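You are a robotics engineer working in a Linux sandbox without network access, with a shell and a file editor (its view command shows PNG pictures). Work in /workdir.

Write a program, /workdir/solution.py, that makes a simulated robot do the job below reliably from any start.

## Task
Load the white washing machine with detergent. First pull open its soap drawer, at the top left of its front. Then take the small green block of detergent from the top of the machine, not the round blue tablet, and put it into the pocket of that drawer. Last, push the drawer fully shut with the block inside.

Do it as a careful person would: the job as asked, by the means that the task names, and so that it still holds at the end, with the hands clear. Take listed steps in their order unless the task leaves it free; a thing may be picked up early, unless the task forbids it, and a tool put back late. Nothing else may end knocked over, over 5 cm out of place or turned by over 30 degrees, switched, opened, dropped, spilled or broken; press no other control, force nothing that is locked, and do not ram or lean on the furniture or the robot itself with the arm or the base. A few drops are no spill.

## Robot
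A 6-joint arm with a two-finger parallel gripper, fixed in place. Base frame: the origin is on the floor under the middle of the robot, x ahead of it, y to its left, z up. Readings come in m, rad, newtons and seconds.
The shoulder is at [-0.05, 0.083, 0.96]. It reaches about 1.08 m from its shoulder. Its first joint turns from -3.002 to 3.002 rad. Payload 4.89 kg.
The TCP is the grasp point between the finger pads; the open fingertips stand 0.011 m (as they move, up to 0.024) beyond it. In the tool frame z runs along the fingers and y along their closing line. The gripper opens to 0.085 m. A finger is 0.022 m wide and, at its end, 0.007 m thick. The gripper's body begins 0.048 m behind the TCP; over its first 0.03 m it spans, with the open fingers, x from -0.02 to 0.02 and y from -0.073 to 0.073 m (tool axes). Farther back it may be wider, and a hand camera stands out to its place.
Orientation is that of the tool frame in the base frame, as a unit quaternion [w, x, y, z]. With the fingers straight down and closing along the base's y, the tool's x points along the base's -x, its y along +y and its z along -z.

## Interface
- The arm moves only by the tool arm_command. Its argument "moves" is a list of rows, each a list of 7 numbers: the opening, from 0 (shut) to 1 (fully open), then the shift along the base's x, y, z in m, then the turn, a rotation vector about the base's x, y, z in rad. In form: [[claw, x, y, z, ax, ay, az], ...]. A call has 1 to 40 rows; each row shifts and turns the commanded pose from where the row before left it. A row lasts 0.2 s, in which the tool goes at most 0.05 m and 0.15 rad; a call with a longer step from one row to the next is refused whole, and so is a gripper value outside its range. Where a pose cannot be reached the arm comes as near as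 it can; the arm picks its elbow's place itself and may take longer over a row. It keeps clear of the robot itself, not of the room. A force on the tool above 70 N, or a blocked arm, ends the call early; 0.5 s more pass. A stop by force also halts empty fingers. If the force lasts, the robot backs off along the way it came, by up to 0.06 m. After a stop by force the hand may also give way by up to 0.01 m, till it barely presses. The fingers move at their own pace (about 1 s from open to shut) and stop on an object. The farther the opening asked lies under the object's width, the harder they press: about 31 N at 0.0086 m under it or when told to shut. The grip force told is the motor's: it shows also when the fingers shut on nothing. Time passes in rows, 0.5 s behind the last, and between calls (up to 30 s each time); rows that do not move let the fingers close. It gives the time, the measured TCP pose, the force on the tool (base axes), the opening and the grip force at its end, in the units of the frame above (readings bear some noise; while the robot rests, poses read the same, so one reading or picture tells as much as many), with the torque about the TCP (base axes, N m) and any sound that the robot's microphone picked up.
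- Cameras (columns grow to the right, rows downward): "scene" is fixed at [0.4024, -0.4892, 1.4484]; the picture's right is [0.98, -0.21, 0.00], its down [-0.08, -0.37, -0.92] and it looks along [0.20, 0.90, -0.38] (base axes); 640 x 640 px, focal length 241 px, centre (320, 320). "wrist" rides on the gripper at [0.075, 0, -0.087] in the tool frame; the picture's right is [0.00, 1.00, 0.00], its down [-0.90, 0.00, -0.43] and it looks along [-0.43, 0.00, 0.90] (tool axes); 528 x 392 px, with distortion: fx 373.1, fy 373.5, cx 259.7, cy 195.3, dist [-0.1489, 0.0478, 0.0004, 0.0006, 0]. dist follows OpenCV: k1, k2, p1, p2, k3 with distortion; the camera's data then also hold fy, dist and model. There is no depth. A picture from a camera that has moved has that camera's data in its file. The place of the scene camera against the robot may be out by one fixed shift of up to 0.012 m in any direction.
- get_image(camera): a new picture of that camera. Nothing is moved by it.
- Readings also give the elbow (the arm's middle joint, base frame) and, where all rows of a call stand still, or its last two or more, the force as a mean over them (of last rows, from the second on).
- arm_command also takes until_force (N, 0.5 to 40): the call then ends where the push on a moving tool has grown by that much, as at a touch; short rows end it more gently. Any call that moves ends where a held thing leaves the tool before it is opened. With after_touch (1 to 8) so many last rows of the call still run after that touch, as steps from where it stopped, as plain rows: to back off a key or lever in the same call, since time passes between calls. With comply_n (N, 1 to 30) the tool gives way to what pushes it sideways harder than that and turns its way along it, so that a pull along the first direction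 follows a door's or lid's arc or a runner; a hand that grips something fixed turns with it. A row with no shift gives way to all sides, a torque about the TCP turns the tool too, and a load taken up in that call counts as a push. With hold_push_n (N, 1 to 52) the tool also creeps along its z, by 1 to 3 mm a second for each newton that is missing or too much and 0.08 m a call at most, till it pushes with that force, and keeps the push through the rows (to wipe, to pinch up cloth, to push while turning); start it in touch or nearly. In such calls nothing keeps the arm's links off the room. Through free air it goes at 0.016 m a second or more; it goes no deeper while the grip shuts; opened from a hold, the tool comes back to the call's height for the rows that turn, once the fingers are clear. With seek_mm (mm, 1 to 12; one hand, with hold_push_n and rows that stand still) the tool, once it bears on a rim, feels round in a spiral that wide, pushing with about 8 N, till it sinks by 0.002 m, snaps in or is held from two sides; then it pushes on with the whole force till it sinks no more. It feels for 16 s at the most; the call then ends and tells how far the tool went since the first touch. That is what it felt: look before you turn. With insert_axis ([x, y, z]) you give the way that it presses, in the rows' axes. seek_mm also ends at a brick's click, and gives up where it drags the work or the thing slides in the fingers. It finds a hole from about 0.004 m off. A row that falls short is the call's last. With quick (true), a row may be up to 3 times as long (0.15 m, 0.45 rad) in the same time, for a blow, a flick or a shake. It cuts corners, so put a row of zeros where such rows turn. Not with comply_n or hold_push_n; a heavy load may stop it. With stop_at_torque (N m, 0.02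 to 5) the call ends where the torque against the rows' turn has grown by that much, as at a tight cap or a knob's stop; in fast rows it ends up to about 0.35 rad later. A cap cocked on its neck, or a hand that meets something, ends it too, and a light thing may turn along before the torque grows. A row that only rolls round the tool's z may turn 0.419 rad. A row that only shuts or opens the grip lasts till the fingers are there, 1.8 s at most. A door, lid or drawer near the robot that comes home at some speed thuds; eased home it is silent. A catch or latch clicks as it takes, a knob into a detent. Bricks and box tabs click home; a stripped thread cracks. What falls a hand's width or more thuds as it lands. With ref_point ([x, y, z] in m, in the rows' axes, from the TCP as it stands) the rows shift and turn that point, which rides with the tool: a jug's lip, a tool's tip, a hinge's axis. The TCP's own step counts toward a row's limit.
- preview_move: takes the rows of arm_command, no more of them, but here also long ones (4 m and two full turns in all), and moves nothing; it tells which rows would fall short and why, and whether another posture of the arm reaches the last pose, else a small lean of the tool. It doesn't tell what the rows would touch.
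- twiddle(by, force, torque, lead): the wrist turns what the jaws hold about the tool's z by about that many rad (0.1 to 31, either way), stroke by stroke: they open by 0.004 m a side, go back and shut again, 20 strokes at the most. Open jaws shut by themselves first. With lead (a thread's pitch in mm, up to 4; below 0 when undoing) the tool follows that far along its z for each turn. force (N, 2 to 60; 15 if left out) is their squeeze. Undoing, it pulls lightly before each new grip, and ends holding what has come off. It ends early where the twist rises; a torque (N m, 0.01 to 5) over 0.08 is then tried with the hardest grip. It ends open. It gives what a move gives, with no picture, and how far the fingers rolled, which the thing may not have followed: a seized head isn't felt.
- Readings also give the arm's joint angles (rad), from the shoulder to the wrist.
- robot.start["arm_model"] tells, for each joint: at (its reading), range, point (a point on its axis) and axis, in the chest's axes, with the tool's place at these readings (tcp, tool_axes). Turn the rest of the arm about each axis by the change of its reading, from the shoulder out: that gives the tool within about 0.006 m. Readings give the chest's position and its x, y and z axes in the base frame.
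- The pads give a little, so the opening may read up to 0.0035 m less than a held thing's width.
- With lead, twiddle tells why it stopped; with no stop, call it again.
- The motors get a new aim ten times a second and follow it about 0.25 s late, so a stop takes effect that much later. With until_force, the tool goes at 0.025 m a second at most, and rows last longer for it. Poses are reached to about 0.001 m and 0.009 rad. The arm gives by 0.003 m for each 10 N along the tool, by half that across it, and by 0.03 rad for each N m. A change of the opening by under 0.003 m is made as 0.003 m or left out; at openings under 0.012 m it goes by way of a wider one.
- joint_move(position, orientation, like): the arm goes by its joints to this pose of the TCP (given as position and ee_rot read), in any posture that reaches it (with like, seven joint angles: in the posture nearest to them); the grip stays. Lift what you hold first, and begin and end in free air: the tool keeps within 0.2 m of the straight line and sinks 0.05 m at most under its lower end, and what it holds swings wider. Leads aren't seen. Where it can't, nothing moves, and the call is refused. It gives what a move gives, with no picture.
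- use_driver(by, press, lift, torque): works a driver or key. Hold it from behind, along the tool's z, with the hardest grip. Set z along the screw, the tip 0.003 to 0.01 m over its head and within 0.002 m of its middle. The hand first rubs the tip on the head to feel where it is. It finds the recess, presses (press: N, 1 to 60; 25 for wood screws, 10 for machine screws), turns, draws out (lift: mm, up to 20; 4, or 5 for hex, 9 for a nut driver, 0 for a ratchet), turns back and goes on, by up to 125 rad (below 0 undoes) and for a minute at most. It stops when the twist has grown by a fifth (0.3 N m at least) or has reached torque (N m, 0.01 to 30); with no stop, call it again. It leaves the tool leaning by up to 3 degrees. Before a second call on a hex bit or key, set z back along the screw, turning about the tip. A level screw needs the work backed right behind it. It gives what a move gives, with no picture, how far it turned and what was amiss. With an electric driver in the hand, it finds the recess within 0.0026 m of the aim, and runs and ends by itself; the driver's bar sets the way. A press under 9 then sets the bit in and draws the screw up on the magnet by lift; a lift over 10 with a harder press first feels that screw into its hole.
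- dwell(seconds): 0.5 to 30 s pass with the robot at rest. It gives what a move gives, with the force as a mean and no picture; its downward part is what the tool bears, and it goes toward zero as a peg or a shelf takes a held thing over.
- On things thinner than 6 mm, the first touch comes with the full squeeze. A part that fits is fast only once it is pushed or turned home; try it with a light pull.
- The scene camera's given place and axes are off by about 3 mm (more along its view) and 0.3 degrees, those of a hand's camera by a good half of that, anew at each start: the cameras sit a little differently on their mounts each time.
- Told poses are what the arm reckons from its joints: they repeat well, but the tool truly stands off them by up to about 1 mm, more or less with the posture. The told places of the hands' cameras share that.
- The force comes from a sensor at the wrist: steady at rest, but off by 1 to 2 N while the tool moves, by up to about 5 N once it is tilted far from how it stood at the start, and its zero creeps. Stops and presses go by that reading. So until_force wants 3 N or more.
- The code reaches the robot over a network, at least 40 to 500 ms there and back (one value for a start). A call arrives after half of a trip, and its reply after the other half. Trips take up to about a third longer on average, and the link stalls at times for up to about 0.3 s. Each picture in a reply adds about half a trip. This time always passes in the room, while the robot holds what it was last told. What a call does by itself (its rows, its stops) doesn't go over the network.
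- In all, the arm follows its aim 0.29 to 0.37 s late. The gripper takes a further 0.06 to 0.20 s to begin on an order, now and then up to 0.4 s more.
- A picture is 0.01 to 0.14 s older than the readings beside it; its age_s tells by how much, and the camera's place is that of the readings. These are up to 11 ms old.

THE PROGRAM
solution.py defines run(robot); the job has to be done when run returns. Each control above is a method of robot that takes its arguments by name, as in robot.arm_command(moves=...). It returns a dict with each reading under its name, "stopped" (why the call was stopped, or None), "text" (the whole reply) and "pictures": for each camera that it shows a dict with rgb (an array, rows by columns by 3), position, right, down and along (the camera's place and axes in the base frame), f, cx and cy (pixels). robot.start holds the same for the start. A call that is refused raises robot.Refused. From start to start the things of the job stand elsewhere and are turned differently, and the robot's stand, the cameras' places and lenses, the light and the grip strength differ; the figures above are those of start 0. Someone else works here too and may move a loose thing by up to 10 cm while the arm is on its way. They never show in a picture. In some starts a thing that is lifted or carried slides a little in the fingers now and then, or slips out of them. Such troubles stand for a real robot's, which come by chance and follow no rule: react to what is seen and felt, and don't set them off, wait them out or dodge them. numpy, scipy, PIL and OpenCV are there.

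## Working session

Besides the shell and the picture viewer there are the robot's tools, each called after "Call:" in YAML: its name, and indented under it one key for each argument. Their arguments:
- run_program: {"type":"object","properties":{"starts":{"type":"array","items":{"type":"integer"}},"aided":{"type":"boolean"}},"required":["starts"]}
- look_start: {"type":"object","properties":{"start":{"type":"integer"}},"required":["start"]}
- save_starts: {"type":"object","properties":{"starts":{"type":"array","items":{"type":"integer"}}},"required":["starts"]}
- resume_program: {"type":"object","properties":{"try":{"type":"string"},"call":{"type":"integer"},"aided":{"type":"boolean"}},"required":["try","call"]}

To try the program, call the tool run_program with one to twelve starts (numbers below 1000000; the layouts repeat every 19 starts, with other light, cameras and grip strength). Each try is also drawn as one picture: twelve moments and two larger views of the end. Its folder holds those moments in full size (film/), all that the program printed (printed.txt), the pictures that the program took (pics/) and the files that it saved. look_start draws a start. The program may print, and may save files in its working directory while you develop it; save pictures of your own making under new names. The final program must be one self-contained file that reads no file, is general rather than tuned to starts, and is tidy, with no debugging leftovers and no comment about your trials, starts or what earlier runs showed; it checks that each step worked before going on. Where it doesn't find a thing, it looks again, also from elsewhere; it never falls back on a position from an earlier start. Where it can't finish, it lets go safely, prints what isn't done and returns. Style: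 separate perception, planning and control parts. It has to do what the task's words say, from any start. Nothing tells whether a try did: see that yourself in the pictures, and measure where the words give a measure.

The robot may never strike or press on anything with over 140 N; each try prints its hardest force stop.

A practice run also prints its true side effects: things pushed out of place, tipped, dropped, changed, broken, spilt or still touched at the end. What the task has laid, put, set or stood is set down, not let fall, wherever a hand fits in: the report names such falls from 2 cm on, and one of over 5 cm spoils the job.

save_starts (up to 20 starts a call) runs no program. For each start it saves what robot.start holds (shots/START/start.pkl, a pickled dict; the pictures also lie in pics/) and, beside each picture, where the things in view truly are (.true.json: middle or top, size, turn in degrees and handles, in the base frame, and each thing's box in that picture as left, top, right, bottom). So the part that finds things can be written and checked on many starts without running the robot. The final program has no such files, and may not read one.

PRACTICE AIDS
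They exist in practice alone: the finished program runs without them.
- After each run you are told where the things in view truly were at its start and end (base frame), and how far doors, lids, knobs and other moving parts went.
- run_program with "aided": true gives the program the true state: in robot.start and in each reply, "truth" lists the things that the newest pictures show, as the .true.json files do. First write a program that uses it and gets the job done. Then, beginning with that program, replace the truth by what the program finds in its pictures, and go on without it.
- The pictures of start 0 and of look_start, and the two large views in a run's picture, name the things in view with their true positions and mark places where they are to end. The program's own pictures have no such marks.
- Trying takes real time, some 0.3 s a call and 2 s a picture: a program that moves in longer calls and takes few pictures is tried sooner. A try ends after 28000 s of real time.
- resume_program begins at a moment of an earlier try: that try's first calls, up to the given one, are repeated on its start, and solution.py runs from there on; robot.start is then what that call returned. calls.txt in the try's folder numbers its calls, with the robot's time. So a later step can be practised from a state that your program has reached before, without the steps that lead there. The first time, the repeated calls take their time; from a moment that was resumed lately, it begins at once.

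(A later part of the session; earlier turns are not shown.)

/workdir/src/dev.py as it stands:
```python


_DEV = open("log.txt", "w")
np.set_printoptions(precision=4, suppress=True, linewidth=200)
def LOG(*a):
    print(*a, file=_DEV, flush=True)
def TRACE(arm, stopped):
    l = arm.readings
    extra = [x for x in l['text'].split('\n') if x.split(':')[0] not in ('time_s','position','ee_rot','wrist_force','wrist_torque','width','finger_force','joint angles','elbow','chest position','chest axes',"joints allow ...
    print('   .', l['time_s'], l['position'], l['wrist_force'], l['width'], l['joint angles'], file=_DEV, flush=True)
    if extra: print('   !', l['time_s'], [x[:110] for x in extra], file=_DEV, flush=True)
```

View /workdir/m.png

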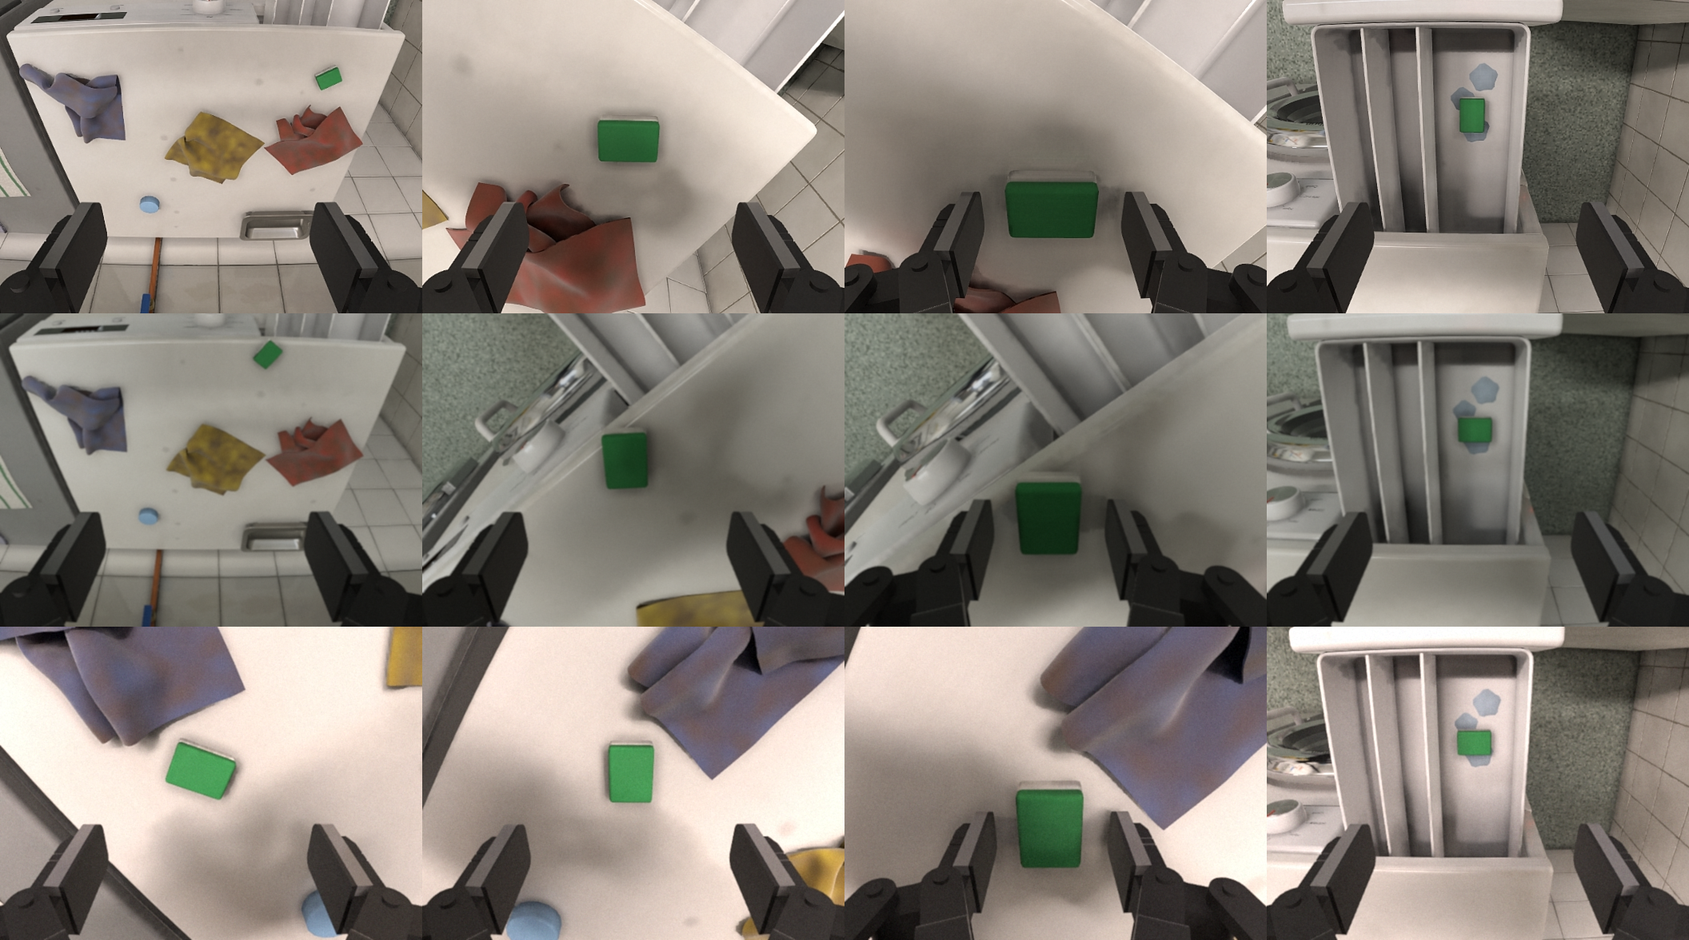

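```bash
cd /workdir && cat build.sh && wc -l src/*.py && cat src/00_head.py src/20_plan.py
```

```text
#!/bin/bash
cd /workdir
if [ "$1" = dev ]; then cat src/[0-9]*.py src/dev.py > solution.py; else cat src/[0-9]*.py | grep -v '# DEV$' > solution.py; fi
python3 -c "import ast;ast.parse(open('solution.py').read())"
   92 src/00_head.py
  131 src/10_machine.py
   87 src/11_edges.py
  112 src/12_block.py
  197 src/20_plan.py
   65 src/30_control.py
  237 src/40_job.py
   11 src/dev.py
  932 total
"""Load a washing machine: open its soap drawer, put the green block in the pocket, shut the drawer.

The parts are: geometry, perception, planning, control and the job's steps.

The machine's frame has its origin on the floor under the middle of the shut drawer's face; x runs to
the right along the front, y into the machine and z up. Lengths are in m and angles in rad.
"""
from typing import NamedTuple

import cv2
import numpy as np
from scipy.ndimage import distance_transform_edt, map_coordinates
from scipy.optimize import least_squares, minimize
from scipy.spatial.transform import Rotation

X, Y, Z = np.eye(3)

# The shape of the washing machine, in its own frame, and of the block (green above, white below).
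LEFT, RIGHT, DEPTH, TOP = -0.105, 0.488, 0.55, 0.85
PANEL_LOW, PANEL_HIGH, DRAWER_SEAM = 0.729, 0.829, 0.109
DISPLAY = (0.3165, 0.467, 0.779, 0.8095)
DOOR_X, DOOR_Z, DOOR_RADIUS, GLASS_RADIUS, GLASS_Y = 0.191, 0.445, 0.235, 0.18, -0.04
HANDLE_HALF, HANDLE_DEPTH, HANDLE_LOW, HANDLE_HIGH, HANDLE_WALL = 0.06, 0.027, 0.744, 0.768, 0.004
POCKET_LEFT, POCKET_RIGHT, POCKET_FRONT, POCKET_FLOOR = -0.085, 0.003, 0.022, 0.741
STROKE = 0.2
BLOCK = np.array([0.036, 0.026, 0.015])

# The shape of the robot.
ARM_ROOT = np.array([0.06, 0.0, 0.96])
UPPER_ARM, FOREARM, WRIST_ASIDE, WRIST_LINK, HAND_LENGTH = 0.425, 0.392, 0.133, 0.1, 0.242
FULL_OPENING, FINGER_WIDTH, FINGER_THICKNESS = 0.085, 0.022, 0.007
CAMERA_AT, CAMERA_TILT = np.array([0.075, 0.0, -0.087]), 0.446
HAND_DOWN = np.diag([-1.0, 1.0, -1.0])


class Trouble(Exception):
    """A step could not be done."""


# ---------------------------------------------------------------- geometry

class Pose(NamedTuple):
    """A position and axes (columns) in the base frame."""
    position: np.ndarray
    axes: np.ndarray

    def shifted(self, shift):
        return Pose(self.position + shift, self.axes)


class Place:
    """An upright frame in the base frame, given as x, y, z and yaw."""

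    def __init__(self, numbers):
        self.numbers = np.array(numbers, float)
        self.origin = self.numbers[:3]
        self.axes = turn(Z * self.numbers[3])
        self.inward = self.axes[:, 1]

    def to_base(self, points):
        return np.asarray(points) @ self.axes.T + self.origin

    def from_base(self, points):
        return (np.asarray(points) - self.origin) @ self.axes

    def shifted(self, shift):
        return Place(self.numbers + np.append(shift, 0))


def unit(vector):
    return vector / np.linalg.norm(vector, axis=-1, keepdims=True)


def turn(rotation_vector):
    return Rotation.from_rotvec(rotation_vector).as_matrix()


def turn_between(start, end):
    """The rotation vector that takes the first axes to the second."""
    return Rotation.from_matrix(end @ start.T).as_rotvec()


def axes_from(z_axis, x_hint):
    """The axes with this z and an x as near to the hint as can be."""
    z_axis = unit(z_axis)
    x_axis = unit(x_hint - z_axis * (x_hint @ z_axis))
    return np.column_stack([x_axis, np.cross(z_axis, x_axis), z_axis])


def grid(*ranges):
    return np.stack(np.meshgrid(*ranges, indexing="ij"), -1).reshape(-1, len(ranges))


# ---------------------------------------------------------------- planning

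# Views as (eye, target) in the machine's frame.
FRONT_VIEW = ((0.17, -0.33, 1.22), (0.19, 0.03, 0.76))
HANDLE_VIEW = ((0.03, -0.265, 0.97), (0.03, 0.0, 0.77))
DRAWER_VIEWS = [((0.0, -0.36, 1.06), (0.0, -0.05, 0.77)), ((0.02, -0.3, 1.12), (0.0, -0.07, 0.77))]
POCKET_VIEWS = [((-0.04, -0.17, 1.06), (-0.04, -0.04, 0.75)), ((-0.04, -0.22, 1.04), (-0.04, 0.0, 0.75))]
TOP_VIEWS = [((0.19, -0.15, 1.27), (0.19, 0.25, TOP)), ((0.0, -0.12, 1.17), (0.02, 0.2, TOP)),
             ((0.38, -0.12, 1.17), (0.36, 0.2, TOP)), ((0.19, -0.03, 1.17), (0.19, 0.35, TOP))]

HANDLE_OPENING = 0.051
HOVER = 0.06
LOW_ZONE_Y, LOW_ZONE_HEIGHT = 0.08, 0.96


def fingertip_reach(opening):
    """How far the fingertips stand beyond the TCP; they swing forward as they shut."""
    return np.sqrt(0.057 ** 2 - (opening / 2 - 0.005) ** 2) - 0.032


def reachable(pose):
    """Whether the arm takes this pose with room to spare at the elbow and in the wrist's joints."""
    x_axis, _, z_axis = pose.axes.T
    wrist = pose.position - HAND_LENGTH * z_axis - ARM_ROOT
    radius = np.hypot(*wrist[:2])
    if radius < 1.5 * WRIST_ASIDE:
        return False
    outward, aside, _ = turn(Z * (np.arctan2(wrist[1], wrist[0]) - np.arcsin(WRIST_ASIDE / radius))).T
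    link = unit(np.cross(z_axis, aside))
    out, up = (wrist - WRIST_LINK * link) @ np.column_stack([outward, Z])
    if np.hypot(out, up) > UPPER_ARM + FOREARM - 0.02:
        return False
    elbow = np.arccos(max((out ** 2 + up ** 2 - UPPER_ARM ** 2 - FOREARM ** 2) / (2 * UPPER_ARM * FOREARM), -1))
    shoulder = np.arctan2(out, up) - np.arctan2(FOREARM * np.sin(elbow), UPPER_ARM + FOREARM * np.cos(elbow))
    bend = shoulder + elbow + np.arctan2(link[2], link @ outward)
    roll = np.arccos(np.clip(-link @ x_axis, -1, 1))
    return elbow < 2.75 and bend < 4.73 and roll < 2.9


def level_outward(position):
    return unit((position - ARM_ROOT) * [1, 1, 0])


def leaned_to_reach(pose):
    """The pose with the hand leaning outward no more than the arm needs to get there."""
    hinge = np.cross(level_outward(pose.position), Z)
    for lean in np.arange(0, 0.8, 0.02):
        leaned = Pose(pose.position, turn(hinge * lean) @ pose.axes)
        if reachable(leaned):
            return leaned
    return pose


def camera_pose(place, eye, target):
    """The hand's pose whose camera looks at the target from the eye, or from the nearest spot in reach."""
    eye, target = place.to_base([eye, target])
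    poses = []
    for nearer in sorted(np.arange(-0.2, 0.3, 0.01), key=abs):
        spot = eye - nearer * level_outward(eye)
        axes = axes_from(target - spot, -place.inward) @ turn(Y * CAMERA_TILT)
        poses.append(Pose(spot - axes @ CAMERA_AT, axes))
    return next(filter(reachable, poses), poses[0])


def search_pose(bearing):
    """A pose near the robot from which the hand's camera looks out over the room."""
    return camera_pose(Place([*ARM_ROOT[:2], 0, bearing - np.pi / 2]), (0, 0.38, 1.25), (0, 0.9, 0.6))


def handle_pose(machine, pitch, travel):
    """The hand, pitched down, pinching the handle between its top and the lower edge of its lip."""
    forward, closing = Y * np.cos(pitch) - Z * np.sin(pitch), Y * np.sin(pitch) + Z * np.cos(pitch)
    upper = np.array([0, -0.003 - FINGER_THICKNESS * np.sin(pitch), HANDLE_HIGH])
    width = (upper - [0, HANDLE_WALL - HANDLE_DEPTH, HANDLE_LOW]) @ closing
    position = upper - closing * width / 2 - forward * fingertip_reach(width) - Y * travel
    return Pose(machine.to_base(position), machine.axes @ axes_from(forward, -X))


def face_beyond_tcp(pitch):
    """How far inward of the TCP the drawer's face lies when the open upper finger touches it."""
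    return fingertip_reach(HANDLE_OPENING) * np.cos(pitch) + (HANDLE_OPENING / 2 + FINGER_THICKNESS) * np.sin(pitch)


def choose_pitch(machine):
    """The flattest hand, which holds the handle best, that the arm keeps over the drawer's whole stroke."""
    for pitch in np.radians([15, 18, 21, 25, 30, 35]):
        if all(reachable(handle_pose(machine, pitch, travel)) for travel in (-0.01, STROKE / 2, STROKE + 0.045)):
            return pitch
    raise Trouble("the drawer's handle is out of reach")


class Grasp(NamedTuple):
    pose: Pose
    hover: Pose
    width: float
    opening: float


def grasp_options(block):
    """Grasps across either pair of sides, upright or leaning about the closing line, each with its cost."""
    for quarter in range(4):
        closing = block.axes @ turn(Z * quarter * np.pi / 2) @ Y
        width = block.size[1 - quarter % 2]
        for lean in np.radians(np.arange(-45, 46, 5)):
            forward = turn(closing * lean) @ -Z
            axes = np.column_stack([np.cross(closing, forward), closing, forward])
            tip_height = max(0.0015 + FINGER_WIDTH / 2 * abs(np.sin(lean)), block.size[2] - 0.018)
            tip = block.centre + forward * (block.size[2] / 2 - tip_height) / np.cos(lean)
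            pose = Pose(tip - forward * fingertip_reach(width), axes)
            camera_height = (pose.position + axes @ CAMERA_AT)[2] - TOP
            if camera_height > 0.05:
                cost = 3 * abs(lean) + 25 * width + 40 * max(0.075 - camera_height, 0)
                for spare in (0.024, 0.016):
                    yield cost + 50 * (0.024 - spare), Grasp(pose, pose.shifted(-HOVER * forward), width, width + spare)


def plan_grasp(block, top, present_axes):
    """The grasp in reach that leans and turns least and keeps the fingers off other things."""
    rated = []
    for cost, grasp in grasp_options(block):
        if reachable(grasp.pose) and reachable(grasp.hover):
            outer = grasp.opening / 2 + FINGER_THICKNESS
            fingers = grid([-FINGER_WIDTH / 2, FINGER_WIDTH / 2], [-outer, outer], [0, 0.02])
            room = top.clearance(top.machine.from_base(fingers @ grasp.pose.axes.T + grasp.pose.position))
            cost += 80 * np.maximum(0.015 - room, 0).sum() / 2
            rated.append((cost + 0.2 * np.linalg.norm(turn_between(present_axes, grasp.pose.axes)), grasp))
    if not rated:
        raise Trouble("the block is out of reach")
    return min(rated, key=lambda option: option[0])[1]


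def plan_route(top, start, end):
    """Points 1 cm apart over the machine's top, bent once to keep off other things and the edges."""
    bends = grid(np.arange(LEFT, RIGHT, 0.015), np.arange(0.02, 0.4, 0.015), [0.0])[:, None]
    shares = np.linspace(0, 1, 40)[:, None]
    routes = np.concatenate([start + shares * (bends - start), bends + shares * (end - bends)], 1)
    to_edge = np.minimum(routes[..., 1], np.minimum(routes[..., 0] - LEFT, RIGHT - routes[..., 0]))
    toll = 1 + 300 * np.maximum(0.045 - top.clearance(routes), 0) + 150 * np.maximum(0.04 - to_edge, 0)
    lengths = np.linalg.norm(np.diff(routes, axis=1), axis=2)
    return bends[np.argmin((lengths * toll[:, 1:]).sum(1)), 0]


def plan_carry(top, travel, held):
    """The hand's way from the grasp to above the pocket: low, and always over the top or the pocket."""
    machine = top.machine
    start = machine.from_base(held.position) * [1, 1, 0]
    gate = np.array([(POCKET_LEFT + POCKET_RIGHT) / 2, 0.04, 0])
    end = np.array([gate[0], (POCKET_FRONT - travel) / 2, 0])
    corners = np.array([start, plan_route(top, start, gate), gate, end])
    marks = np.append(0, np.cumsum(np.linalg.norm(np.diff(corners, axis=0), axis=1)))
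    along = np.linspace(0, marks[-1], int(marks[-1] / 0.01) + 1)
    points = np.column_stack([np.interp(along, marks, corners[:, axis]) for axis in range(3)])
    needed = np.where((top.clearance(points) < 0.028) & (points[:, 1] > 0), 0.06, 0.022)
    lifts = (needed - 1.5 * np.maximum(np.abs(along[:, None] - along) - 0.01, 0)).max(1)
    points[:, 2] = max(held.position[2], TOP + 0.026) + lifts

    def roll(axes):
        return turn_between(HAND_DOWN, turn(-Z * bearing) @ axes)

    outward = level_outward(held.position)
    bearing = np.arctan2(outward[1], outward[0])
    ends = [Pose(machine.to_base(points[-1]), machine.axes @ axes_from(-Z, side * X)) for side in (-1, 1)]
    ends = [pose for pose in ends if reachable(pose)]
    if not ends:
        raise Trouble("the pocket is out of reach")
    first = roll(held.axes)
    last = min((roll(pose.axes) for pose in ends), key=lambda option: np.linalg.norm(option - first))
    turned = np.clip(along / max(marks[2], marks[-1] / 2), 0, 1)
    return [leaned_to_reach(Pose(machine.to_base(point), turn(Z * bearing) @ turn(first + share * (last - first)) @ HAND_DOWN))
            for point, share in zip(points, turned)]


def straight_path(start, end, step):
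    shift, spin = end.position - start.position, turn_between(start.axes, end.axes)
    count = int(np.ceil(max(1, np.linalg.norm(shift) / step, np.linalg.norm(spin) / 0.12)))
    return [Pose(start.position + shift * share, turn(spin * share) @ start.axes)
            for share in np.linspace(0, 1, count + 1)[1:]]


def swing_path(start, end):
    """A way round the arm's first axis, on which the wrist never winds past its ends."""
    def polar(pose):
        x, y, z = pose.position - ARM_ROOT
        bearing = np.arctan2(y, x)
        return np.array([bearing, np.hypot(x, y), z, *turn_between(HAND_DOWN, turn(-Z * bearing) @ pose.axes)])

    def pose_at(numbers):
        heading = turn(Z * numbers[0])
        return Pose(ARM_ROOT + heading @ [numbers[1], 0, numbers[2]], heading @ turn(numbers[3:]) @ HAND_DOWN)

    first, last = polar(start), polar(end)
    change = last - first
    length = np.linalg.norm(change[:3] * [max(first[1], last[1]), 1, 1])
    count = int(np.ceil(max(1, length / 0.04, (abs(change[0]) + np.linalg.norm(change[3:])) / 0.13)))
    return [leaned_to_reach(pose_at(first + change * share)) for share in np.linspace(0, 1, count + 1)[1:-1]] + [end]
```

```bash
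cd /workdir && cat src/30_control.py src/40_job.py src/dev.py
```

```text
# ---------------------------------------------------------------- control

class Arm:
    """Sends paths of poses to the robot and keeps track of the commanded pose."""

    def __init__(self, robot):
        self.robot = robot
        self.readings = robot.start
        self.opening = FULL_OPENING
        self.aim = self.pose

    @property
    def pose(self):
        w, x, y, z = self.readings["ee_rot"]
        return Pose(np.array(self.readings["position"], float), Rotation.from_quat([x, y, z, w]).as_matrix())

    @property
    def width(self):
        return self.readings["width"]

    def follow(self, poses, **options):
        """Go through the poses; gives why the robot stopped early, or None."""
        steps, last = [], self.aim
        for pose in poses:
            steps += straight_path(last, pose, 0.045)
            last = pose
        for first in range(0, len(steps), 40):
            chunk = [self.aim] + steps[first:first + 40]
            rows = [[float(value) for value in (self.opening / FULL_OPENING, *(end.position - start.position),
                                                *turn_between(start.axes, end.axes))]
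                    for start, end in zip(chunk, chunk[1:])]
            self.readings = self.robot.arm_command(moves=rows, **options)
            stopped = self.readings["stopped"]
            TRACE(self, stopped)  # DEV
            self.aim = self.pose if stopped or "out of reach" in self.readings["text"] else chunk[-1]
            if stopped:
                return stopped
        return None

    def slide(self, shift, step=0.02, **options):
        return self.follow(straight_path(self.aim, self.aim.shifted(shift), step), **options)

    def go(self, pose):
        """Swing to a pose through free air, and make sure of being there."""
        for _ in range(3):
            stopped = self.follow(swing_path(self.aim, pose))
            if stopped:
                raise Trouble(f"the arm met something on its way ({stopped})")
            if np.linalg.norm(self.pose.position - pose.position) < 0.003:
                return
            self.aim = self.pose

    def grip(self, opening):
        self.opening = opening
        self.follow([self.aim])

    def look(self, pose=None):
        if pose is not None:
            self.go(pose)
        return View(self.robot.get_image(camera="wrist")["pictures"]["wrist"]).hide_hand()

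    def look_at_scene(self):
        return View(self.robot.get_image(camera="scene")["pictures"]["scene"])


# ---------------------------------------------------------------- the job's steps

class Job:
    def __init__(self, robot):
        self.arm = Arm(robot)
        self.machine = None
        self.pitch = None
        self.travel = 0.0

    def hand_place(self):
        return self.machine.from_base(self.arm.pose.position)

    def go(self, pose):
        """Go to a pose; deep over the machine, where things may hang above it, the hand stays low."""
        ends = self.machine.from_base([self.arm.aim.position, pose.position])
        deep, near = ends[np.argsort(-ends[:, 1])]
        if deep[1] > LOW_ZONE_Y and near[2] > LOW_ZONE_HEIGHT:
            axes = pose.axes if ends[1, 1] > ends[0, 1] else self.arm.aim.axes
            self.arm.go(leaned_to_reach(Pose(self.machine.to_base([deep[0], LOW_ZONE_Y, LOW_ZONE_HEIGHT]), axes)))
        self.arm.go(pose)

    def look(self, eye, target):
        self.arm.opening = FULL_OPENING
        self.go(camera_pose(self.machine, eye, target))
        return self.arm.look()

    def locate_machine(self):
        """Guess the machine's place from afar, then measure it from near; look around if it is not found."""
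        pictures = self.arm.robot.start["pictures"]
        views = [View(pictures["scene"]), View(pictures["wrist"]).hide_hand()]
        for bearing in (0.0, 0.8, 1.6, -0.8, -1.6, None):
            for guess in guess_machine(views)[:2]:
                front = self.arm.look(camera_pose(guess, *FRONT_VIEW))
                place, agreement = find_machine(front, guess)
                LOG("front", guess.numbers, place.numbers, agreement)  # DEV
                if agreement > 0.6:
                    near = self.arm.look(camera_pose(place, *HANDLE_VIEW))
                    place, agreement = fit_machine([front, near], place)
                    LOG("near", place.numbers, agreement)  # DEV
                    if agreement > 0.6:
                        self.machine, self.pitch = place, choose_pitch(place)
                        return
            if bearing is not None:
                views = views[1:] + [self.arm.look(search_pose(bearing))]
                views.insert(0, self.arm.look_at_scene())
        raise Trouble("the white washing machine was not found")

    def see_drawer(self):
        """Measure in a picture how far the drawer stands out."""
        for view in DRAWER_VIEWS:
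            travel = drawer_travel(self.look(*view), self.machine)
            LOG("seen travel", travel)  # DEV
            if travel is not None:
                return travel
        return None

    def felt_travel(self):
        """How far the drawer stands out, with the open upper finger on its face."""
        return -self.hand_place()[1] - face_beyond_tcp(self.pitch)

    def reach_for_handle(self):
        """Bring the open fingers just before the drawer's handle."""
        ready = handle_pose(self.machine, self.pitch, self.travel + 0.04)
        self.arm.opening = HANDLE_OPENING
        self.go(Pose(ready.position + 0.13 * Z, ready.axes))
        self.arm.go(ready)

    def leave_handle(self):
        self.arm.grip(HANDLE_OPENING)
        self.arm.slide(-0.04 * self.machine.inward)
        self.arm.slide(0.15 * Z, step=0.04)

    def pull_handle(self):
        """Feel for the drawer's face, pinch the handle and pull to the end stop; tells if it held to the end."""
        arm, inward = self.arm, self.machine.inward
        self.reach_for_handle()
        arm.slide(0.03 * inward, step=0.005, until_force=5)
        if self.travel < 0.01:
            touched = arm.slide(0.022 * inward, step=0.002, until_force=5)
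            LOG("touch", self.felt_travel())  # DEV
            if not touched or abs(self.felt_travel()) > 0.012:
                return False
            self.machine = self.machine.shifted(-self.felt_travel() * inward)
            self.travel = 0.0
        arm.follow([handle_pose(self.machine, self.pitch, self.travel)])
        arm.grip(0.0)
        begun, start = self.travel, self.hand_place()[1]

        def holding():
            return 0.02 < arm.width < 0.04

        if holding():
            arm.slide(-min(0.015, STROKE - begun) * inward, step=0.002)
        for _ in range(3):
            self.travel = min(begun + start - self.hand_place()[1], STROKE)
            if not holding() or self.travel > STROKE - 0.005:
                break
            arm.slide(-(STROKE + 0.002 - self.travel) * inward, step=0.005, until_force=8)
        LOG("pulled", self.travel, arm.width)  # DEV
        return holding() and self.travel > STROKE - 0.015

    def open_drawer(self):
        for _ in range(4):
            held = self.pull_handle()
            self.leave_handle()
            seen = self.see_drawer()
            if held and (seen is None or abs(seen - self.travel) < 0.015):
                return
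            if seen is not None:
                self.travel = np.clip(seen, 0, STROKE)
                if seen > STROKE - 0.015:
                    return
        raise Trouble("the drawer did not come open")

    def search_top(self, top):
        """Look over the machine's top, from further places if need be, till the block is seen."""
        for eye, target in TOP_VIEWS:
            view = self.look(eye, target)
            top.add(view)
            block = block_on_top(view, self.machine)
            LOG("survey", block and (block.centre, block.size, np.degrees(np.arctan2(block.axes[1, 0], block.axes[0, 0]))))  # DEV
            if block is not None:
                return block
        return None

    def pick(self, block, top):
        """Home in on the block, which may have been moved, and grip it; tells whether it is held."""
        arm = self.arm
        for _ in range(8):
            grasp = plan_grasp(block, top, arm.aim.axes)
            arm.opening = FULL_OPENING
            self.go(grasp.hover)
            view = arm.look()
            top.add(view)
            block = block_on_top(view, self.machine)
            LOG("hover", block and (block.centre, block.size, np.degrees(np.arctan2(block.axes[1, 0], block.axes[0, 0]))))  # DEV
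            if block is None:
                return False
            grasp = plan_grasp(block, top, arm.aim.axes)
            if not is_near(arm.aim, grasp.hover, 0.015, 0.3):
                continue
            LOG("grasp", grasp.width, grasp.opening, np.degrees(np.arccos(-grasp.pose.axes[2, 2])))  # DEV
            arm.opening = grasp.opening
            arm.follow([grasp.hover] * 3)
            blocked = arm.slide(grasp.pose.position - grasp.hover.position, step=0.005, until_force=5)
            there = block_on_top(arm.look(), self.machine)
            LOG("down", there and (there.centre, there.size, np.degrees(np.arctan2(there.axes[1, 0], there.axes[0, 0]))))  # DEV
            if not blocked and there is not None and np.linalg.norm((there.centre - block.centre)[:2]) < 0.007:
                arm.grip(0.0)
                LOG("grip", arm.width)  # DEV
                if abs(arm.width - grasp.width) < 0.005:
                    return True
                arm.grip(grasp.opening)
            arm.follow(straight_path(arm.aim, grasp.hover, 0.02))
            block = there or block
        return False

    def holds_block(self):
        return self.arm.width > BLOCK[2] / 2

    def place(self, top):
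        """Carry the held block to the pocket, lower it till it rests, let go and rise."""
        arm = self.arm
        way = plan_carry(top, self.travel, arm.aim)
        above = way[-1]
        floor = POCKET_FLOOR + fingertip_reach(arm.width)
        lift = straight_path(arm.aim, way[0], 0.01)
        lower = straight_path(above, above.shifted((floor + 0.03 - above.position[2]) * Z), 0.02)
        stopped = arm.follow(lift + way[2:-1:2] + [above, above] + lower)
        if not stopped and self.holds_block():
            arm.slide(-0.033 * Z, step=0.003, until_force=4)
            LOG("set down", self.hand_place(), arm.width)  # DEV
        if self.holds_block() and self.hand_place()[2] > floor + 0.025:
            raise Trouble(f"the block could not be brought to the pocket's floor ({stopped})")
        arm.grip(arm.width + 0.016)
        self.rise()

    def rise(self):
        arm = self.arm
        arm.follow([leaned_to_reach(pose) for pose in
                    straight_path(arm.aim, arm.aim.shifted(max(TOP + 0.09 - arm.aim.position[2], 0) * Z), 0.02)])

    def pocket_is_loaded(self):
        return any(block_in_pocket(self.look(*view), self.machine, self.travel) for view in POCKET_VIEWS)

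    def load_block(self):
        for _ in range(8):
            top = TopMap(self.machine)
            block = self.search_top(top)
            if block is not None and not self.pick(block, top):
                continue
            if block is not None:
                self.place(top)
            if self.pocket_is_loaded():
                return
            if block is None:
                raise Trouble("the green block was not found")
        raise Trouble("the green block did not get into the pocket")

    def push_drawer(self, force):
        """Push the drawer in with a fingertip, easing it home; gives the gap that was felt at the end."""
        arm, inward = self.arm, self.machine.inward
        self.reach_for_handle()
        if not arm.slide((self.travel + 0.025) * inward, step=0.005, until_force=force):
            arm.slide(0.03 * inward, step=0.0015, until_force=force)
        self.travel = self.felt_travel()
        LOG("pushed", self.travel)  # DEV
        self.leave_handle()

    def shut_drawer(self):
        for force in (18, 26, 34):
            self.push_drawer(force)
            seen = self.see_drawer()
            if seen is not None and seen > max(self.travel, 0) + 0.01:
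                self.travel = seen
            elif self.travel < 0.002:
                return
        raise Trouble("the drawer did not go fully shut")


def is_near(first, second, distance, angle):
    return (np.linalg.norm(first.position - second.position) < distance
            and np.linalg.norm(turn_between(first.axes, second.axes)) < angle)


def run(robot):
    job = Job(robot)
    steps = [("find the machine", job.locate_machine), ("open the drawer", job.open_drawer),
             ("put the block in the pocket", job.load_block), ("shut the drawer", job.shut_drawer)]
    for index, (_, step) in enumerate(steps):
        try:
            step()
        except (Trouble, robot.Refused) as trouble:
            print(f"Stopped: {trouble}. Not done: {', '.join(name for name, _ in steps[index:])}.")
            return
    print("Done: the block is in the pocket and the drawer is shut.")


_DEV = open("log.txt", "w")
np.set_printoptions(precision=4, suppress=True, linewidth=200)
def LOG(*a):
    print(*a, file=_DEV, flush=True)
def TRACE(arm, stopped):
    l = arm.readings
    extra = [x for x in l['text'].split('\n') if x.split(':')[0] not in ('time_s','position','ee_rot','wrist_force','wrist_torque','width','finger_force','joint angles','elbow','chest position','chest axes',"joints allow a turn about the tool's z of",'mean force')]
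    print('   .', l['time_s'], l['position'], l['wrist_force'], l['width'], l['joint angles'], file=_DEV, flush=True)
    if extra: print('   !', l['time_s'], [x[:110] for x in extra], file=_DEV, flush=True)
```

```bash
cd /workdir && cat src/10_machine.py src/11_edges.py src/12_block.py
```

```text
# ---------------------------------------------------------------- perception: pictures

class View:
    """A picture with its camera's data."""

    def __init__(self, picture):
        self.rgb = np.asarray(picture["rgb"], np.float32)
        self.eye = np.array(picture["position"], float)
        self.axes = np.column_stack([picture[name] for name in ("right", "down", "along")])
        self.focal = np.array([picture["f"], picture.get("fy", picture["f"])], float)
        self.centre = np.array([picture["cx"], picture["cy"]], float)
        self.dist = np.array(picture.get("dist", np.zeros(5)), float)
        self.size = np.array(self.rgb.shape[1::-1])
        self.light = np.log(self.rgb.mean(2) + 20)
        self.usable = np.ones(self.light.shape, bool)

    def hide_hand(self):
        """Leave out the dark fingers, which reach in from the picture's lower edge."""
        dark = cv2.blur(self.rgb.max(2), (3, 3)) < 0.4 * np.percentile(self.rgb.max(2), 90)
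        dark[:int(0.58 * self.size[1])] = False
        _, labels = cv2.connectedComponents(cv2.morphologyEx(dark.astype(np.uint8), cv2.MORPH_CLOSE, np.ones((9, 9))))
        hand = np.isin(labels, labels[-1][labels[-1] > 0])
        self.usable = cv2.dilate(hand.astype(np.uint8), np.ones((11, 11))) == 0
        return self

    def project(self, points):
        """Pixels of points in the base frame; far off the picture for those out of the lens's field."""
        local = (points - self.eye) @ self.axes
        depth = np.maximum(local[..., 2], 1e-6)
        x, y = local[..., 0] / depth, local[..., 1] / depth
        r2 = x * x + y * y
        if self.dist.any():
            k1, k2, p1, p2, k3 = self.dist
            gain = 1 + r2 * (k1 + r2 * (k2 + r2 * k3))
            x, y = (x * gain + 2 * p1 * x * y + p2 * (r2 + 2 * x * x),
                    y * gain + 2 * p2 * x * y + p1 * (r2 + 2 * y * y))
        return np.where(r2[..., None] < 5, np.stack([x, y], -1) * self.focal + self.centre, -1e4)

    def index(self, pixels):
        """Rows and columns of the pixels, and which of them show the room."""
        whole = np.rint(pixels).astype(int)
        inside = np.clip(whole, 0, self.size - 1)
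        where = inside[..., 1], inside[..., 0]
        return where, (whole == inside).all(-1) & self.usable[where]

    def on_level(self, pixel, height):
        """Where the pixel's ray meets this height."""
        lens = np.array([[self.focal[0], 0, self.centre[0]], [0, self.focal[1], self.centre[1]], [0, 0, 1]])
        flat = cv2.undistortPoints(np.array([[pixel]], float), lens, self.dist)[0, 0]
        ray = self.axes @ np.append(flat, 1)
        return self.eye + ray * (height - self.eye[2]) / min(ray[2], -1e-6)

    def smooth_light(self, blur):
        return cv2.GaussianBlur(self.light, (0, 0), blur)

    def balanced(self):
        """The colours as shares of the picture's white."""
        rgb = cv2.GaussianBlur(self.rgb, (0, 0), 1.0)
        lowest = rgb.min(2)
        return rgb / (np.median(rgb[lowest >= np.percentile(lowest, 75)], 0) + 1)


# ---------------------------------------------------------------- perception: the machine

def shade_model():
    """Points on and before the machine, with how light they look."""
    across = np.linspace(LEFT + 0.025, RIGHT - 0.025, 8)
    front = grid(across, [0.0], np.linspace(0.05, 0.82, 11))
    on_door = np.hypot(front[:, 0] - DOOR_X, front[:, 2] - DOOR_Z) < DOOR_RADIUS + 0.04
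    on_display = (front[:, 0] > DISPLAY[0] - 0.02) & (front[:, 2] > DISPLAY[2] - 0.02)
    glass = grid(np.linspace(-0.14, 0.14, 7), [0.0], np.linspace(-0.14, 0.14, 7))
    glass = glass[np.linalg.norm(glass, axis=1) < GLASS_RADIUS - 0.02] + [DOOR_X, GLASS_Y, DOOR_Z]
    parts = [(grid(across, [0.03, 0.1, 0.4], [TOP]), 1.0),
             (front[~on_door & ~on_display], 0.7),
             (glass, 0.15),
             (grid(np.linspace(DISPLAY[0] + 0.015, DISPLAY[1] - 0.015, 8), [0.0], [np.mean(DISPLAY[2:])]), 0.0),
             (grid(across, [-0.05], [0.0]), 0.35),
             (grid([LEFT - 0.03, RIGHT + 0.03], [0.0], np.linspace(0.1, 0.8, 8)), 0.35)]
    return np.vstack([points for points, _ in parts]), np.concatenate([[shade] * len(p) for p, shade in parts])


def shade_match(view, places, blur):
    """For each place (x, y, z, yaw), how like the machine the picture looks there, from -1 to 1."""
    points, shades = shade_model()
    light = view.smooth_light(blur)
    scores = []
    for chunk in np.array_split(places, len(places) // 1000 + 1):
        cos, sin = np.cos(chunk[:, 3:]), np.sin(chunk[:, 3:])
        world = np.stack([chunk[:, :1] + cos * points[:, 0] - sin * points[:, 1],
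                          chunk[:, 1:2] + sin * points[:, 0] + cos * points[:, 1],
                          chunk[:, 2:3] + points[:, 2]], -1)
        where, seen = view.index(view.project(world))
        count = seen.sum(1, keepdims=True) + 1e-9
        found, wanted = (seen * (v - (v * seen).sum(1, keepdims=True) / count) for v in (light[where], shades))
        match = (found * wanted).sum(1) / np.sqrt((found ** 2).sum(1) * (wanted ** 2).sum(1) + 1e-6)
        from_front = ((view.eye[1] - chunk[:, 1:2]) * cos - (view.eye[0] - chunk[:, :1]) * sin)[:, 0] < 0
        scores.append(match * np.sqrt(seen.mean(1)) * from_front)
    return np.concatenate(scores)


def places_in_reach():
    """Every place where the drawer is within the arm's reach and faces it."""
    spots = grid(np.arange(-1.1, 1.2, 0.03), np.arange(-1.15, 1.15, 0.03))
    places = np.array([[x, y, 0, yaw] for x, y in spots for yaw in np.radians(np.arange(0, 360, 7.5))])
    distance = np.hypot(places[:, 0], places[:, 1])
    ahead = places[:, 1] * np.cos(places[:, 3]) - places[:, 0] * np.sin(places[:, 3])
    return places[(distance < 1.15) & (ahead > 0.35)]


def places_near(place, shift, yaw):
    steps = np.linspace(-1, 1, 13)
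    return place.numbers + grid(steps * shift, steps * shift, [0.0], steps * yaw)


def guess_machine(views, count=4):
    """The likeliest places of the machine, the best first; none where no view shows anything like it."""
    places = places_in_reach()
    scores = sum(shade_match(view, places, 2.0) for view in views)
    guesses = []
    for _ in range(count):
        best = places[np.argmax(scores)]
        apart = places - best
        scores[(np.hypot(apart[:, 0], apart[:, 1]) < 0.15) & (np.cos(apart[:, 3]) > 0.9)] = -np.inf
        near = places_near(Place(best), 0.045, 0.13)
        matches = np.array([shade_match(view, near, 1.0) for view in views])
        pick = np.argmax(matches.sum(0))
        if matches[:, pick].max() > 0.65:
            guesses.append((matches[:, pick].sum(), Place(near[pick])))
    return [place for _, place in sorted(guesses, key=lambda guess: -guess[0])]


class Edges(NamedTuple):
    """Points on edges, each with the edge's direction, the way to its light side, and whether it is a dark seam."""
    points: np.ndarray
    along: np.ndarray
    light_side: np.ndarray
    seam: np.ndarray


BODY_LINES = [((DISPLAY[0], 0, DISPLAY[2]), (DISPLAY[1], 0, DISPLAY[2]), -Z, False),
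              ((DISPLAY[0], 0, DISPLAY[3]), (DISPLAY[1], 0, DISPLAY[3]), Z, False),
              ((DISPLAY[0], 0, DISPLAY[2]), (DISPLAY[0], 0, DISPLAY[3]), -X, False),
              ((DISPLAY[1], 0, DISPLAY[2]), (DISPLAY[1], 0, DISPLAY[3]), X, False),
              ((LEFT, 0, 0.55), (LEFT, 0, PANEL_LOW), X, False),
              ((RIGHT, 0, 0.55), (RIGHT, 0, PANEL_HIGH), -X, False),
              ((LEFT, 0, TOP), (LEFT, 0.15, TOP), X, False),
              ((LEFT, 0, PANEL_HIGH), (RIGHT, 0, PANEL_HIGH), Z, True),
              ((HANDLE_HALF + 0.015, 0, PANEL_LOW), (RIGHT, 0, PANEL_LOW), Z, True),
              ((DRAWER_SEAM, 0, PANEL_LOW), (DRAWER_SEAM, 0, PANEL_HIGH), X, True)]
HANDLE_LINES = [((-HANDLE_HALF, -HANDLE_DEPTH, HANDLE_LOW), (HANDLE_HALF, -HANDLE_DEPTH, HANDLE_LOW), Z, False),
                ((-HANDLE_HALF, 0, HANDLE_HIGH), (HANDLE_HALF, 0, HANDLE_HIGH), -Y, False),
                ((-HANDLE_HALF, -HANDLE_DEPTH, HANDLE_HIGH), (-HANDLE_HALF, 0, HANDLE_HIGH), X, False),
                ((HANDLE_HALF, -HANDLE_DEPTH, HANDLE_HIGH), (HANDLE_HALF, 0, HANDLE_HIGH), -X, False)]


def edges_of(lines):
    rows = []
    for start, end, light_side, seam in lines:
        run = np.subtract(end, start)
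        for share in np.linspace(0.1, 0.9, int(np.clip(np.linalg.norm(run) / 0.007, 8, 40))):
            rows.append((start + share * run, unit(run), light_side, seam))
    return Edges(*(np.array(column) for column in zip(*rows)))


def find_edges(view, place, edges, reach):
    """Search across each edge point: gives the pixels found, the normals, the contrasts and which are in view."""
    pixels, ahead, aside = (view.project(place.to_base(edges.points + 1e-3 * way))
                            for way in (0, edges.along, edges.light_side))
    normals = unit((ahead - pixels)[:, ::-1] * [1, -1] + 1e-9)
    normals *= np.sign((normals * (aside - pixels)).sum(1, keepdims=True))
    offsets = np.arange(-reach, reach + 0.01, 0.25)
    light = view.smooth_light(0.7)

    def profile(shift):
        spots = pixels[:, None] + (offsets + shift)[:, None] * normals[:, None]
        return map_coordinates(light, [spots[..., 1], spots[..., 0]], order=1, mode="nearest")

    contrast = np.where(edges.seam[:, None], (profile(3) + profile(-3)) / 2 - profile(0), profile(1) - profile(-1))
    best = np.argmax(contrast * (1 - 0.5 * (offsets / reach) ** 2), 1)
    seen = view.index(pixels + 4 * normals)[1] & view.index(pixels - 4 * normals)[1]
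    return pixels + offsets[best, None] * normals, normals, contrast[np.arange(len(best)), best] * seen, seen


def fit_machine(views, place):
    """Fit the machine's edges to the views: gives its place and the share of edge points that agree."""
    edges = edges_of(BODY_LINES + HANDLE_LINES)
    for reach in (14, 8, 4, 3):
        matches = [find_edges(view, place, edges, reach) for view in views]

        def misses(change):
            world = Place(place.numbers + np.insert(change, 2, 0)).to_base(edges.points)
            return np.concatenate([((view.project(world) - pixels) * normals).sum(1)[contrast > 0.03]
                                   for view, (pixels, normals, contrast, _) in zip(views, matches)] + [change * 20])

        result = least_squares(misses, np.zeros(3), loss="cauchy", f_scale=reach / 4, x_scale=0.01)
        place = Place(place.numbers + np.insert(result.x, 2, 0))
    in_view = max(sum(seen.sum() for *_, seen in matches), 0.6 * len(views) * len(edges.points))
    return place, np.sum(np.abs(result.fun[:-3]) < 1.5) / in_view


def find_machine(view, guess):
    """The machine's place from one near view and a rough guess, and how well it agrees."""
    for shift, yaw, blur in ((0.09, 0.2, 4.0), (0.024, 0.06, 2.0)):
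        near = places_near(guess, shift, yaw)
        guess = Place(near[np.argmax(shade_match(view, near, blur))])
    return fit_machine([view], guess)


def drawer_travel(view, machine):
    """How far the drawer stands out, by its handle's outline; None if that is not seen."""
    edges = edges_of(HANDLE_LINES)
    travels = np.arange(-0.012, STROKE + 0.015, 0.001)
    contrasts = np.array([find_edges(view, machine.shifted(-travel * machine.inward), edges, 2)[2]
                          for travel in travels])
    scores = np.tanh(contrasts / 0.06).mean(1)
    return travels[scores > scores.max() - 0.03].mean() if scores.max() > 0.5 else None


# ---------------------------------------------------------------- perception: the block and what lies around it

class Block(NamedTuple):
    """The block as it lies: its middle, upright axes along its edges, and its size along these."""
    centre: np.ndarray
    axes: np.ndarray
    size: np.ndarray


def greenness(view):
    colours = view.balanced()
    return (colours[..., 1] - colours[..., [0, 2]].max(2)) / (colours[..., 1] + 0.15)


def green_patches(view, height):
    """Green patches that may be the block, the largest first: where each lies at this height, and its mask."""
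    mask = cv2.morphologyEx((greenness(view) > 0.17).astype(np.uint8), cv2.MORPH_OPEN, np.ones((2, 2)))
    count, labels, stats, middles = cv2.connectedComponentsWithStats(mask)
    patches = []
    for label in sorted(range(1, count), key=lambda label: -stats[label, cv2.CC_STAT_AREA]):
        spot = view.on_level(middles[label], height)
        area = stats[label, cv2.CC_STAT_AREA] * (((spot - view.eye) @ view.axes[:, 2]) / view.focal[0]) ** 2
        if 0.06 < area / (BLOCK[0] * BLOCK[1]) < 2.5 and stats[label, cv2.CC_STAT_AREA] >= 25:
            patches.append((spot, labels == label))
    return patches


def draw_green(view, centre, axes, corner, shape):
    """Where a block in this pose shows green, in the window that begins at this corner."""
    drawn = np.zeros(shape, np.uint8)
    halves = [(0.5, 255)] if (view.eye - centre) @ axes[:, 2] > 0 else [(0.5, 255), (-0.5, 0)]
    for side, value in halves:
        corners = grid([-0.5, 0.5], [-0.5, 0.5], [0, side]) * BLOCK @ axes.T + centre
        outline = cv2.convexHull(np.rint((view.project(corners) - corner) * 16).astype(np.int32))
        cv2.fillConvexPoly(drawn, outline, value, cv2.LINE_AA, 4)
    return drawn / 255


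def fit_block(view, patch):
    """The block on the machine's top that best explains a green patch, whichever face it lies on."""
    rows, columns = np.nonzero(patch)
    corner = np.maximum([columns.min() - 40, rows.min() - 40], 0)
    window = patch[corner[1]:rows.max() + 40, corner[0]:columns.max() + 40].astype(float)
    middle = np.array([columns.mean(), rows.mean()])
    fits = []
    for lie, doubt in ((np.eye(3), 0), (turn(X * np.pi), 0.1), (turn(X * np.pi / 2), 0.1), (turn(Y * np.pi / 2), 0.1)):
        size = np.abs(lie @ BLOCK)
        level = TOP + size[2] / 2

        def draw(numbers):
            return draw_green(view, np.append(numbers[:2], level), turn(Z * numbers[2]) @ lie, corner, window.shape)

        def misfit(numbers):
            drawn = draw(numbers)
            return 1 - np.minimum(drawn, window).sum() / np.maximum(drawn, window).sum()

        def centred(yaw):
            spot = view.on_level(middle, level)
            moments = cv2.moments(draw(np.append(spot[:2], yaw)))
            drawn_at = corner + np.array([moments["m10"], moments["m01"]]) / (moments["m00"] + 1e-9)
            return np.append((2 * spot - view.on_level(drawn_at, level))[:2], yaw)

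        start = min(map(centred, np.radians(np.arange(0, 360, 10))), key=misfit)
        simplex = start + np.vstack([np.zeros(3), np.diag([0.002, 0.002, 0.1])])
        best = minimize(misfit, start, method="Nelder-Mead", options={"initial_simplex": simplex, "maxfev": 90})
        fits.append((best.fun + doubt, Block(np.append(best.x[:2], level), turn(Z * best.x[2]), size)))
    return min(fits, key=lambda fit: fit[0])[1]


def block_on_top(view, machine):
    """The green block on the machine's top, or None."""
    for spot, patch in green_patches(view, TOP + BLOCK[2] / 2):
        x, y, _ = machine.from_base(spot)
        if LEFT - 0.02 < x < RIGHT + 0.02 and -0.015 < y < DEPTH:
            return fit_block(view, patch)
    return None


def block_in_pocket(view, machine, travel):
    """Whether the green block lies on the floor of the open drawer's wide pocket."""
    spots = [machine.from_base(spot) for spot, _ in green_patches(view, POCKET_FLOOR + BLOCK[2] / 2)]
    return any(POCKET_LEFT - 0.005 < x < POCKET_RIGHT + 0.005 and POCKET_FRONT - travel < y < 0.04
               for x, y, _ in spots)


class TopMap:
    """Where other things lie on the machine's top; what no view has shown counts as taken."""
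    CELL = 0.004

    def __init__(self, machine):
        self.machine = machine
        xs, ys = np.arange(LEFT + 0.01, RIGHT - 0.008, self.CELL), np.arange(0.01, DEPTH, self.CELL)
        self.cells = grid(xs, ys, [TOP]).reshape(len(xs), len(ys), 3)
        self.taken = np.ones(self.cells.shape[:2], bool)
        self.distance = np.zeros(self.taken.shape)

    def add(self, view):
        colours = view.balanced()
        brightest = colours.max(2)
        bare = (brightest > 0.45) & (np.ptp(colours, axis=2) < 0.12 * brightest)
        bare |= cv2.dilate((greenness(view) > 0.17).astype(np.uint8), np.ones((9, 9))) > 0
        where, seen = view.index(view.project(self.machine.to_base(self.cells)))
        self.taken[seen] = ~bare[where][seen]
        solid = cv2.morphologyEx(self.taken.astype(np.uint8), cv2.MORPH_OPEN, np.ones((3, 3)))
        self.distance = distance_transform_edt(solid == 0) * self.CELL

    def clearance(self, points):
        """From points in the machine's frame to the nearest other thing, measured level."""
        cells = (points[..., :2] - self.cells[0, 0, :2]) / self.CELL
        return map_coordinates(self.distance, np.moveaxis(cells, -1, 0), order=1, mode="nearest")
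```

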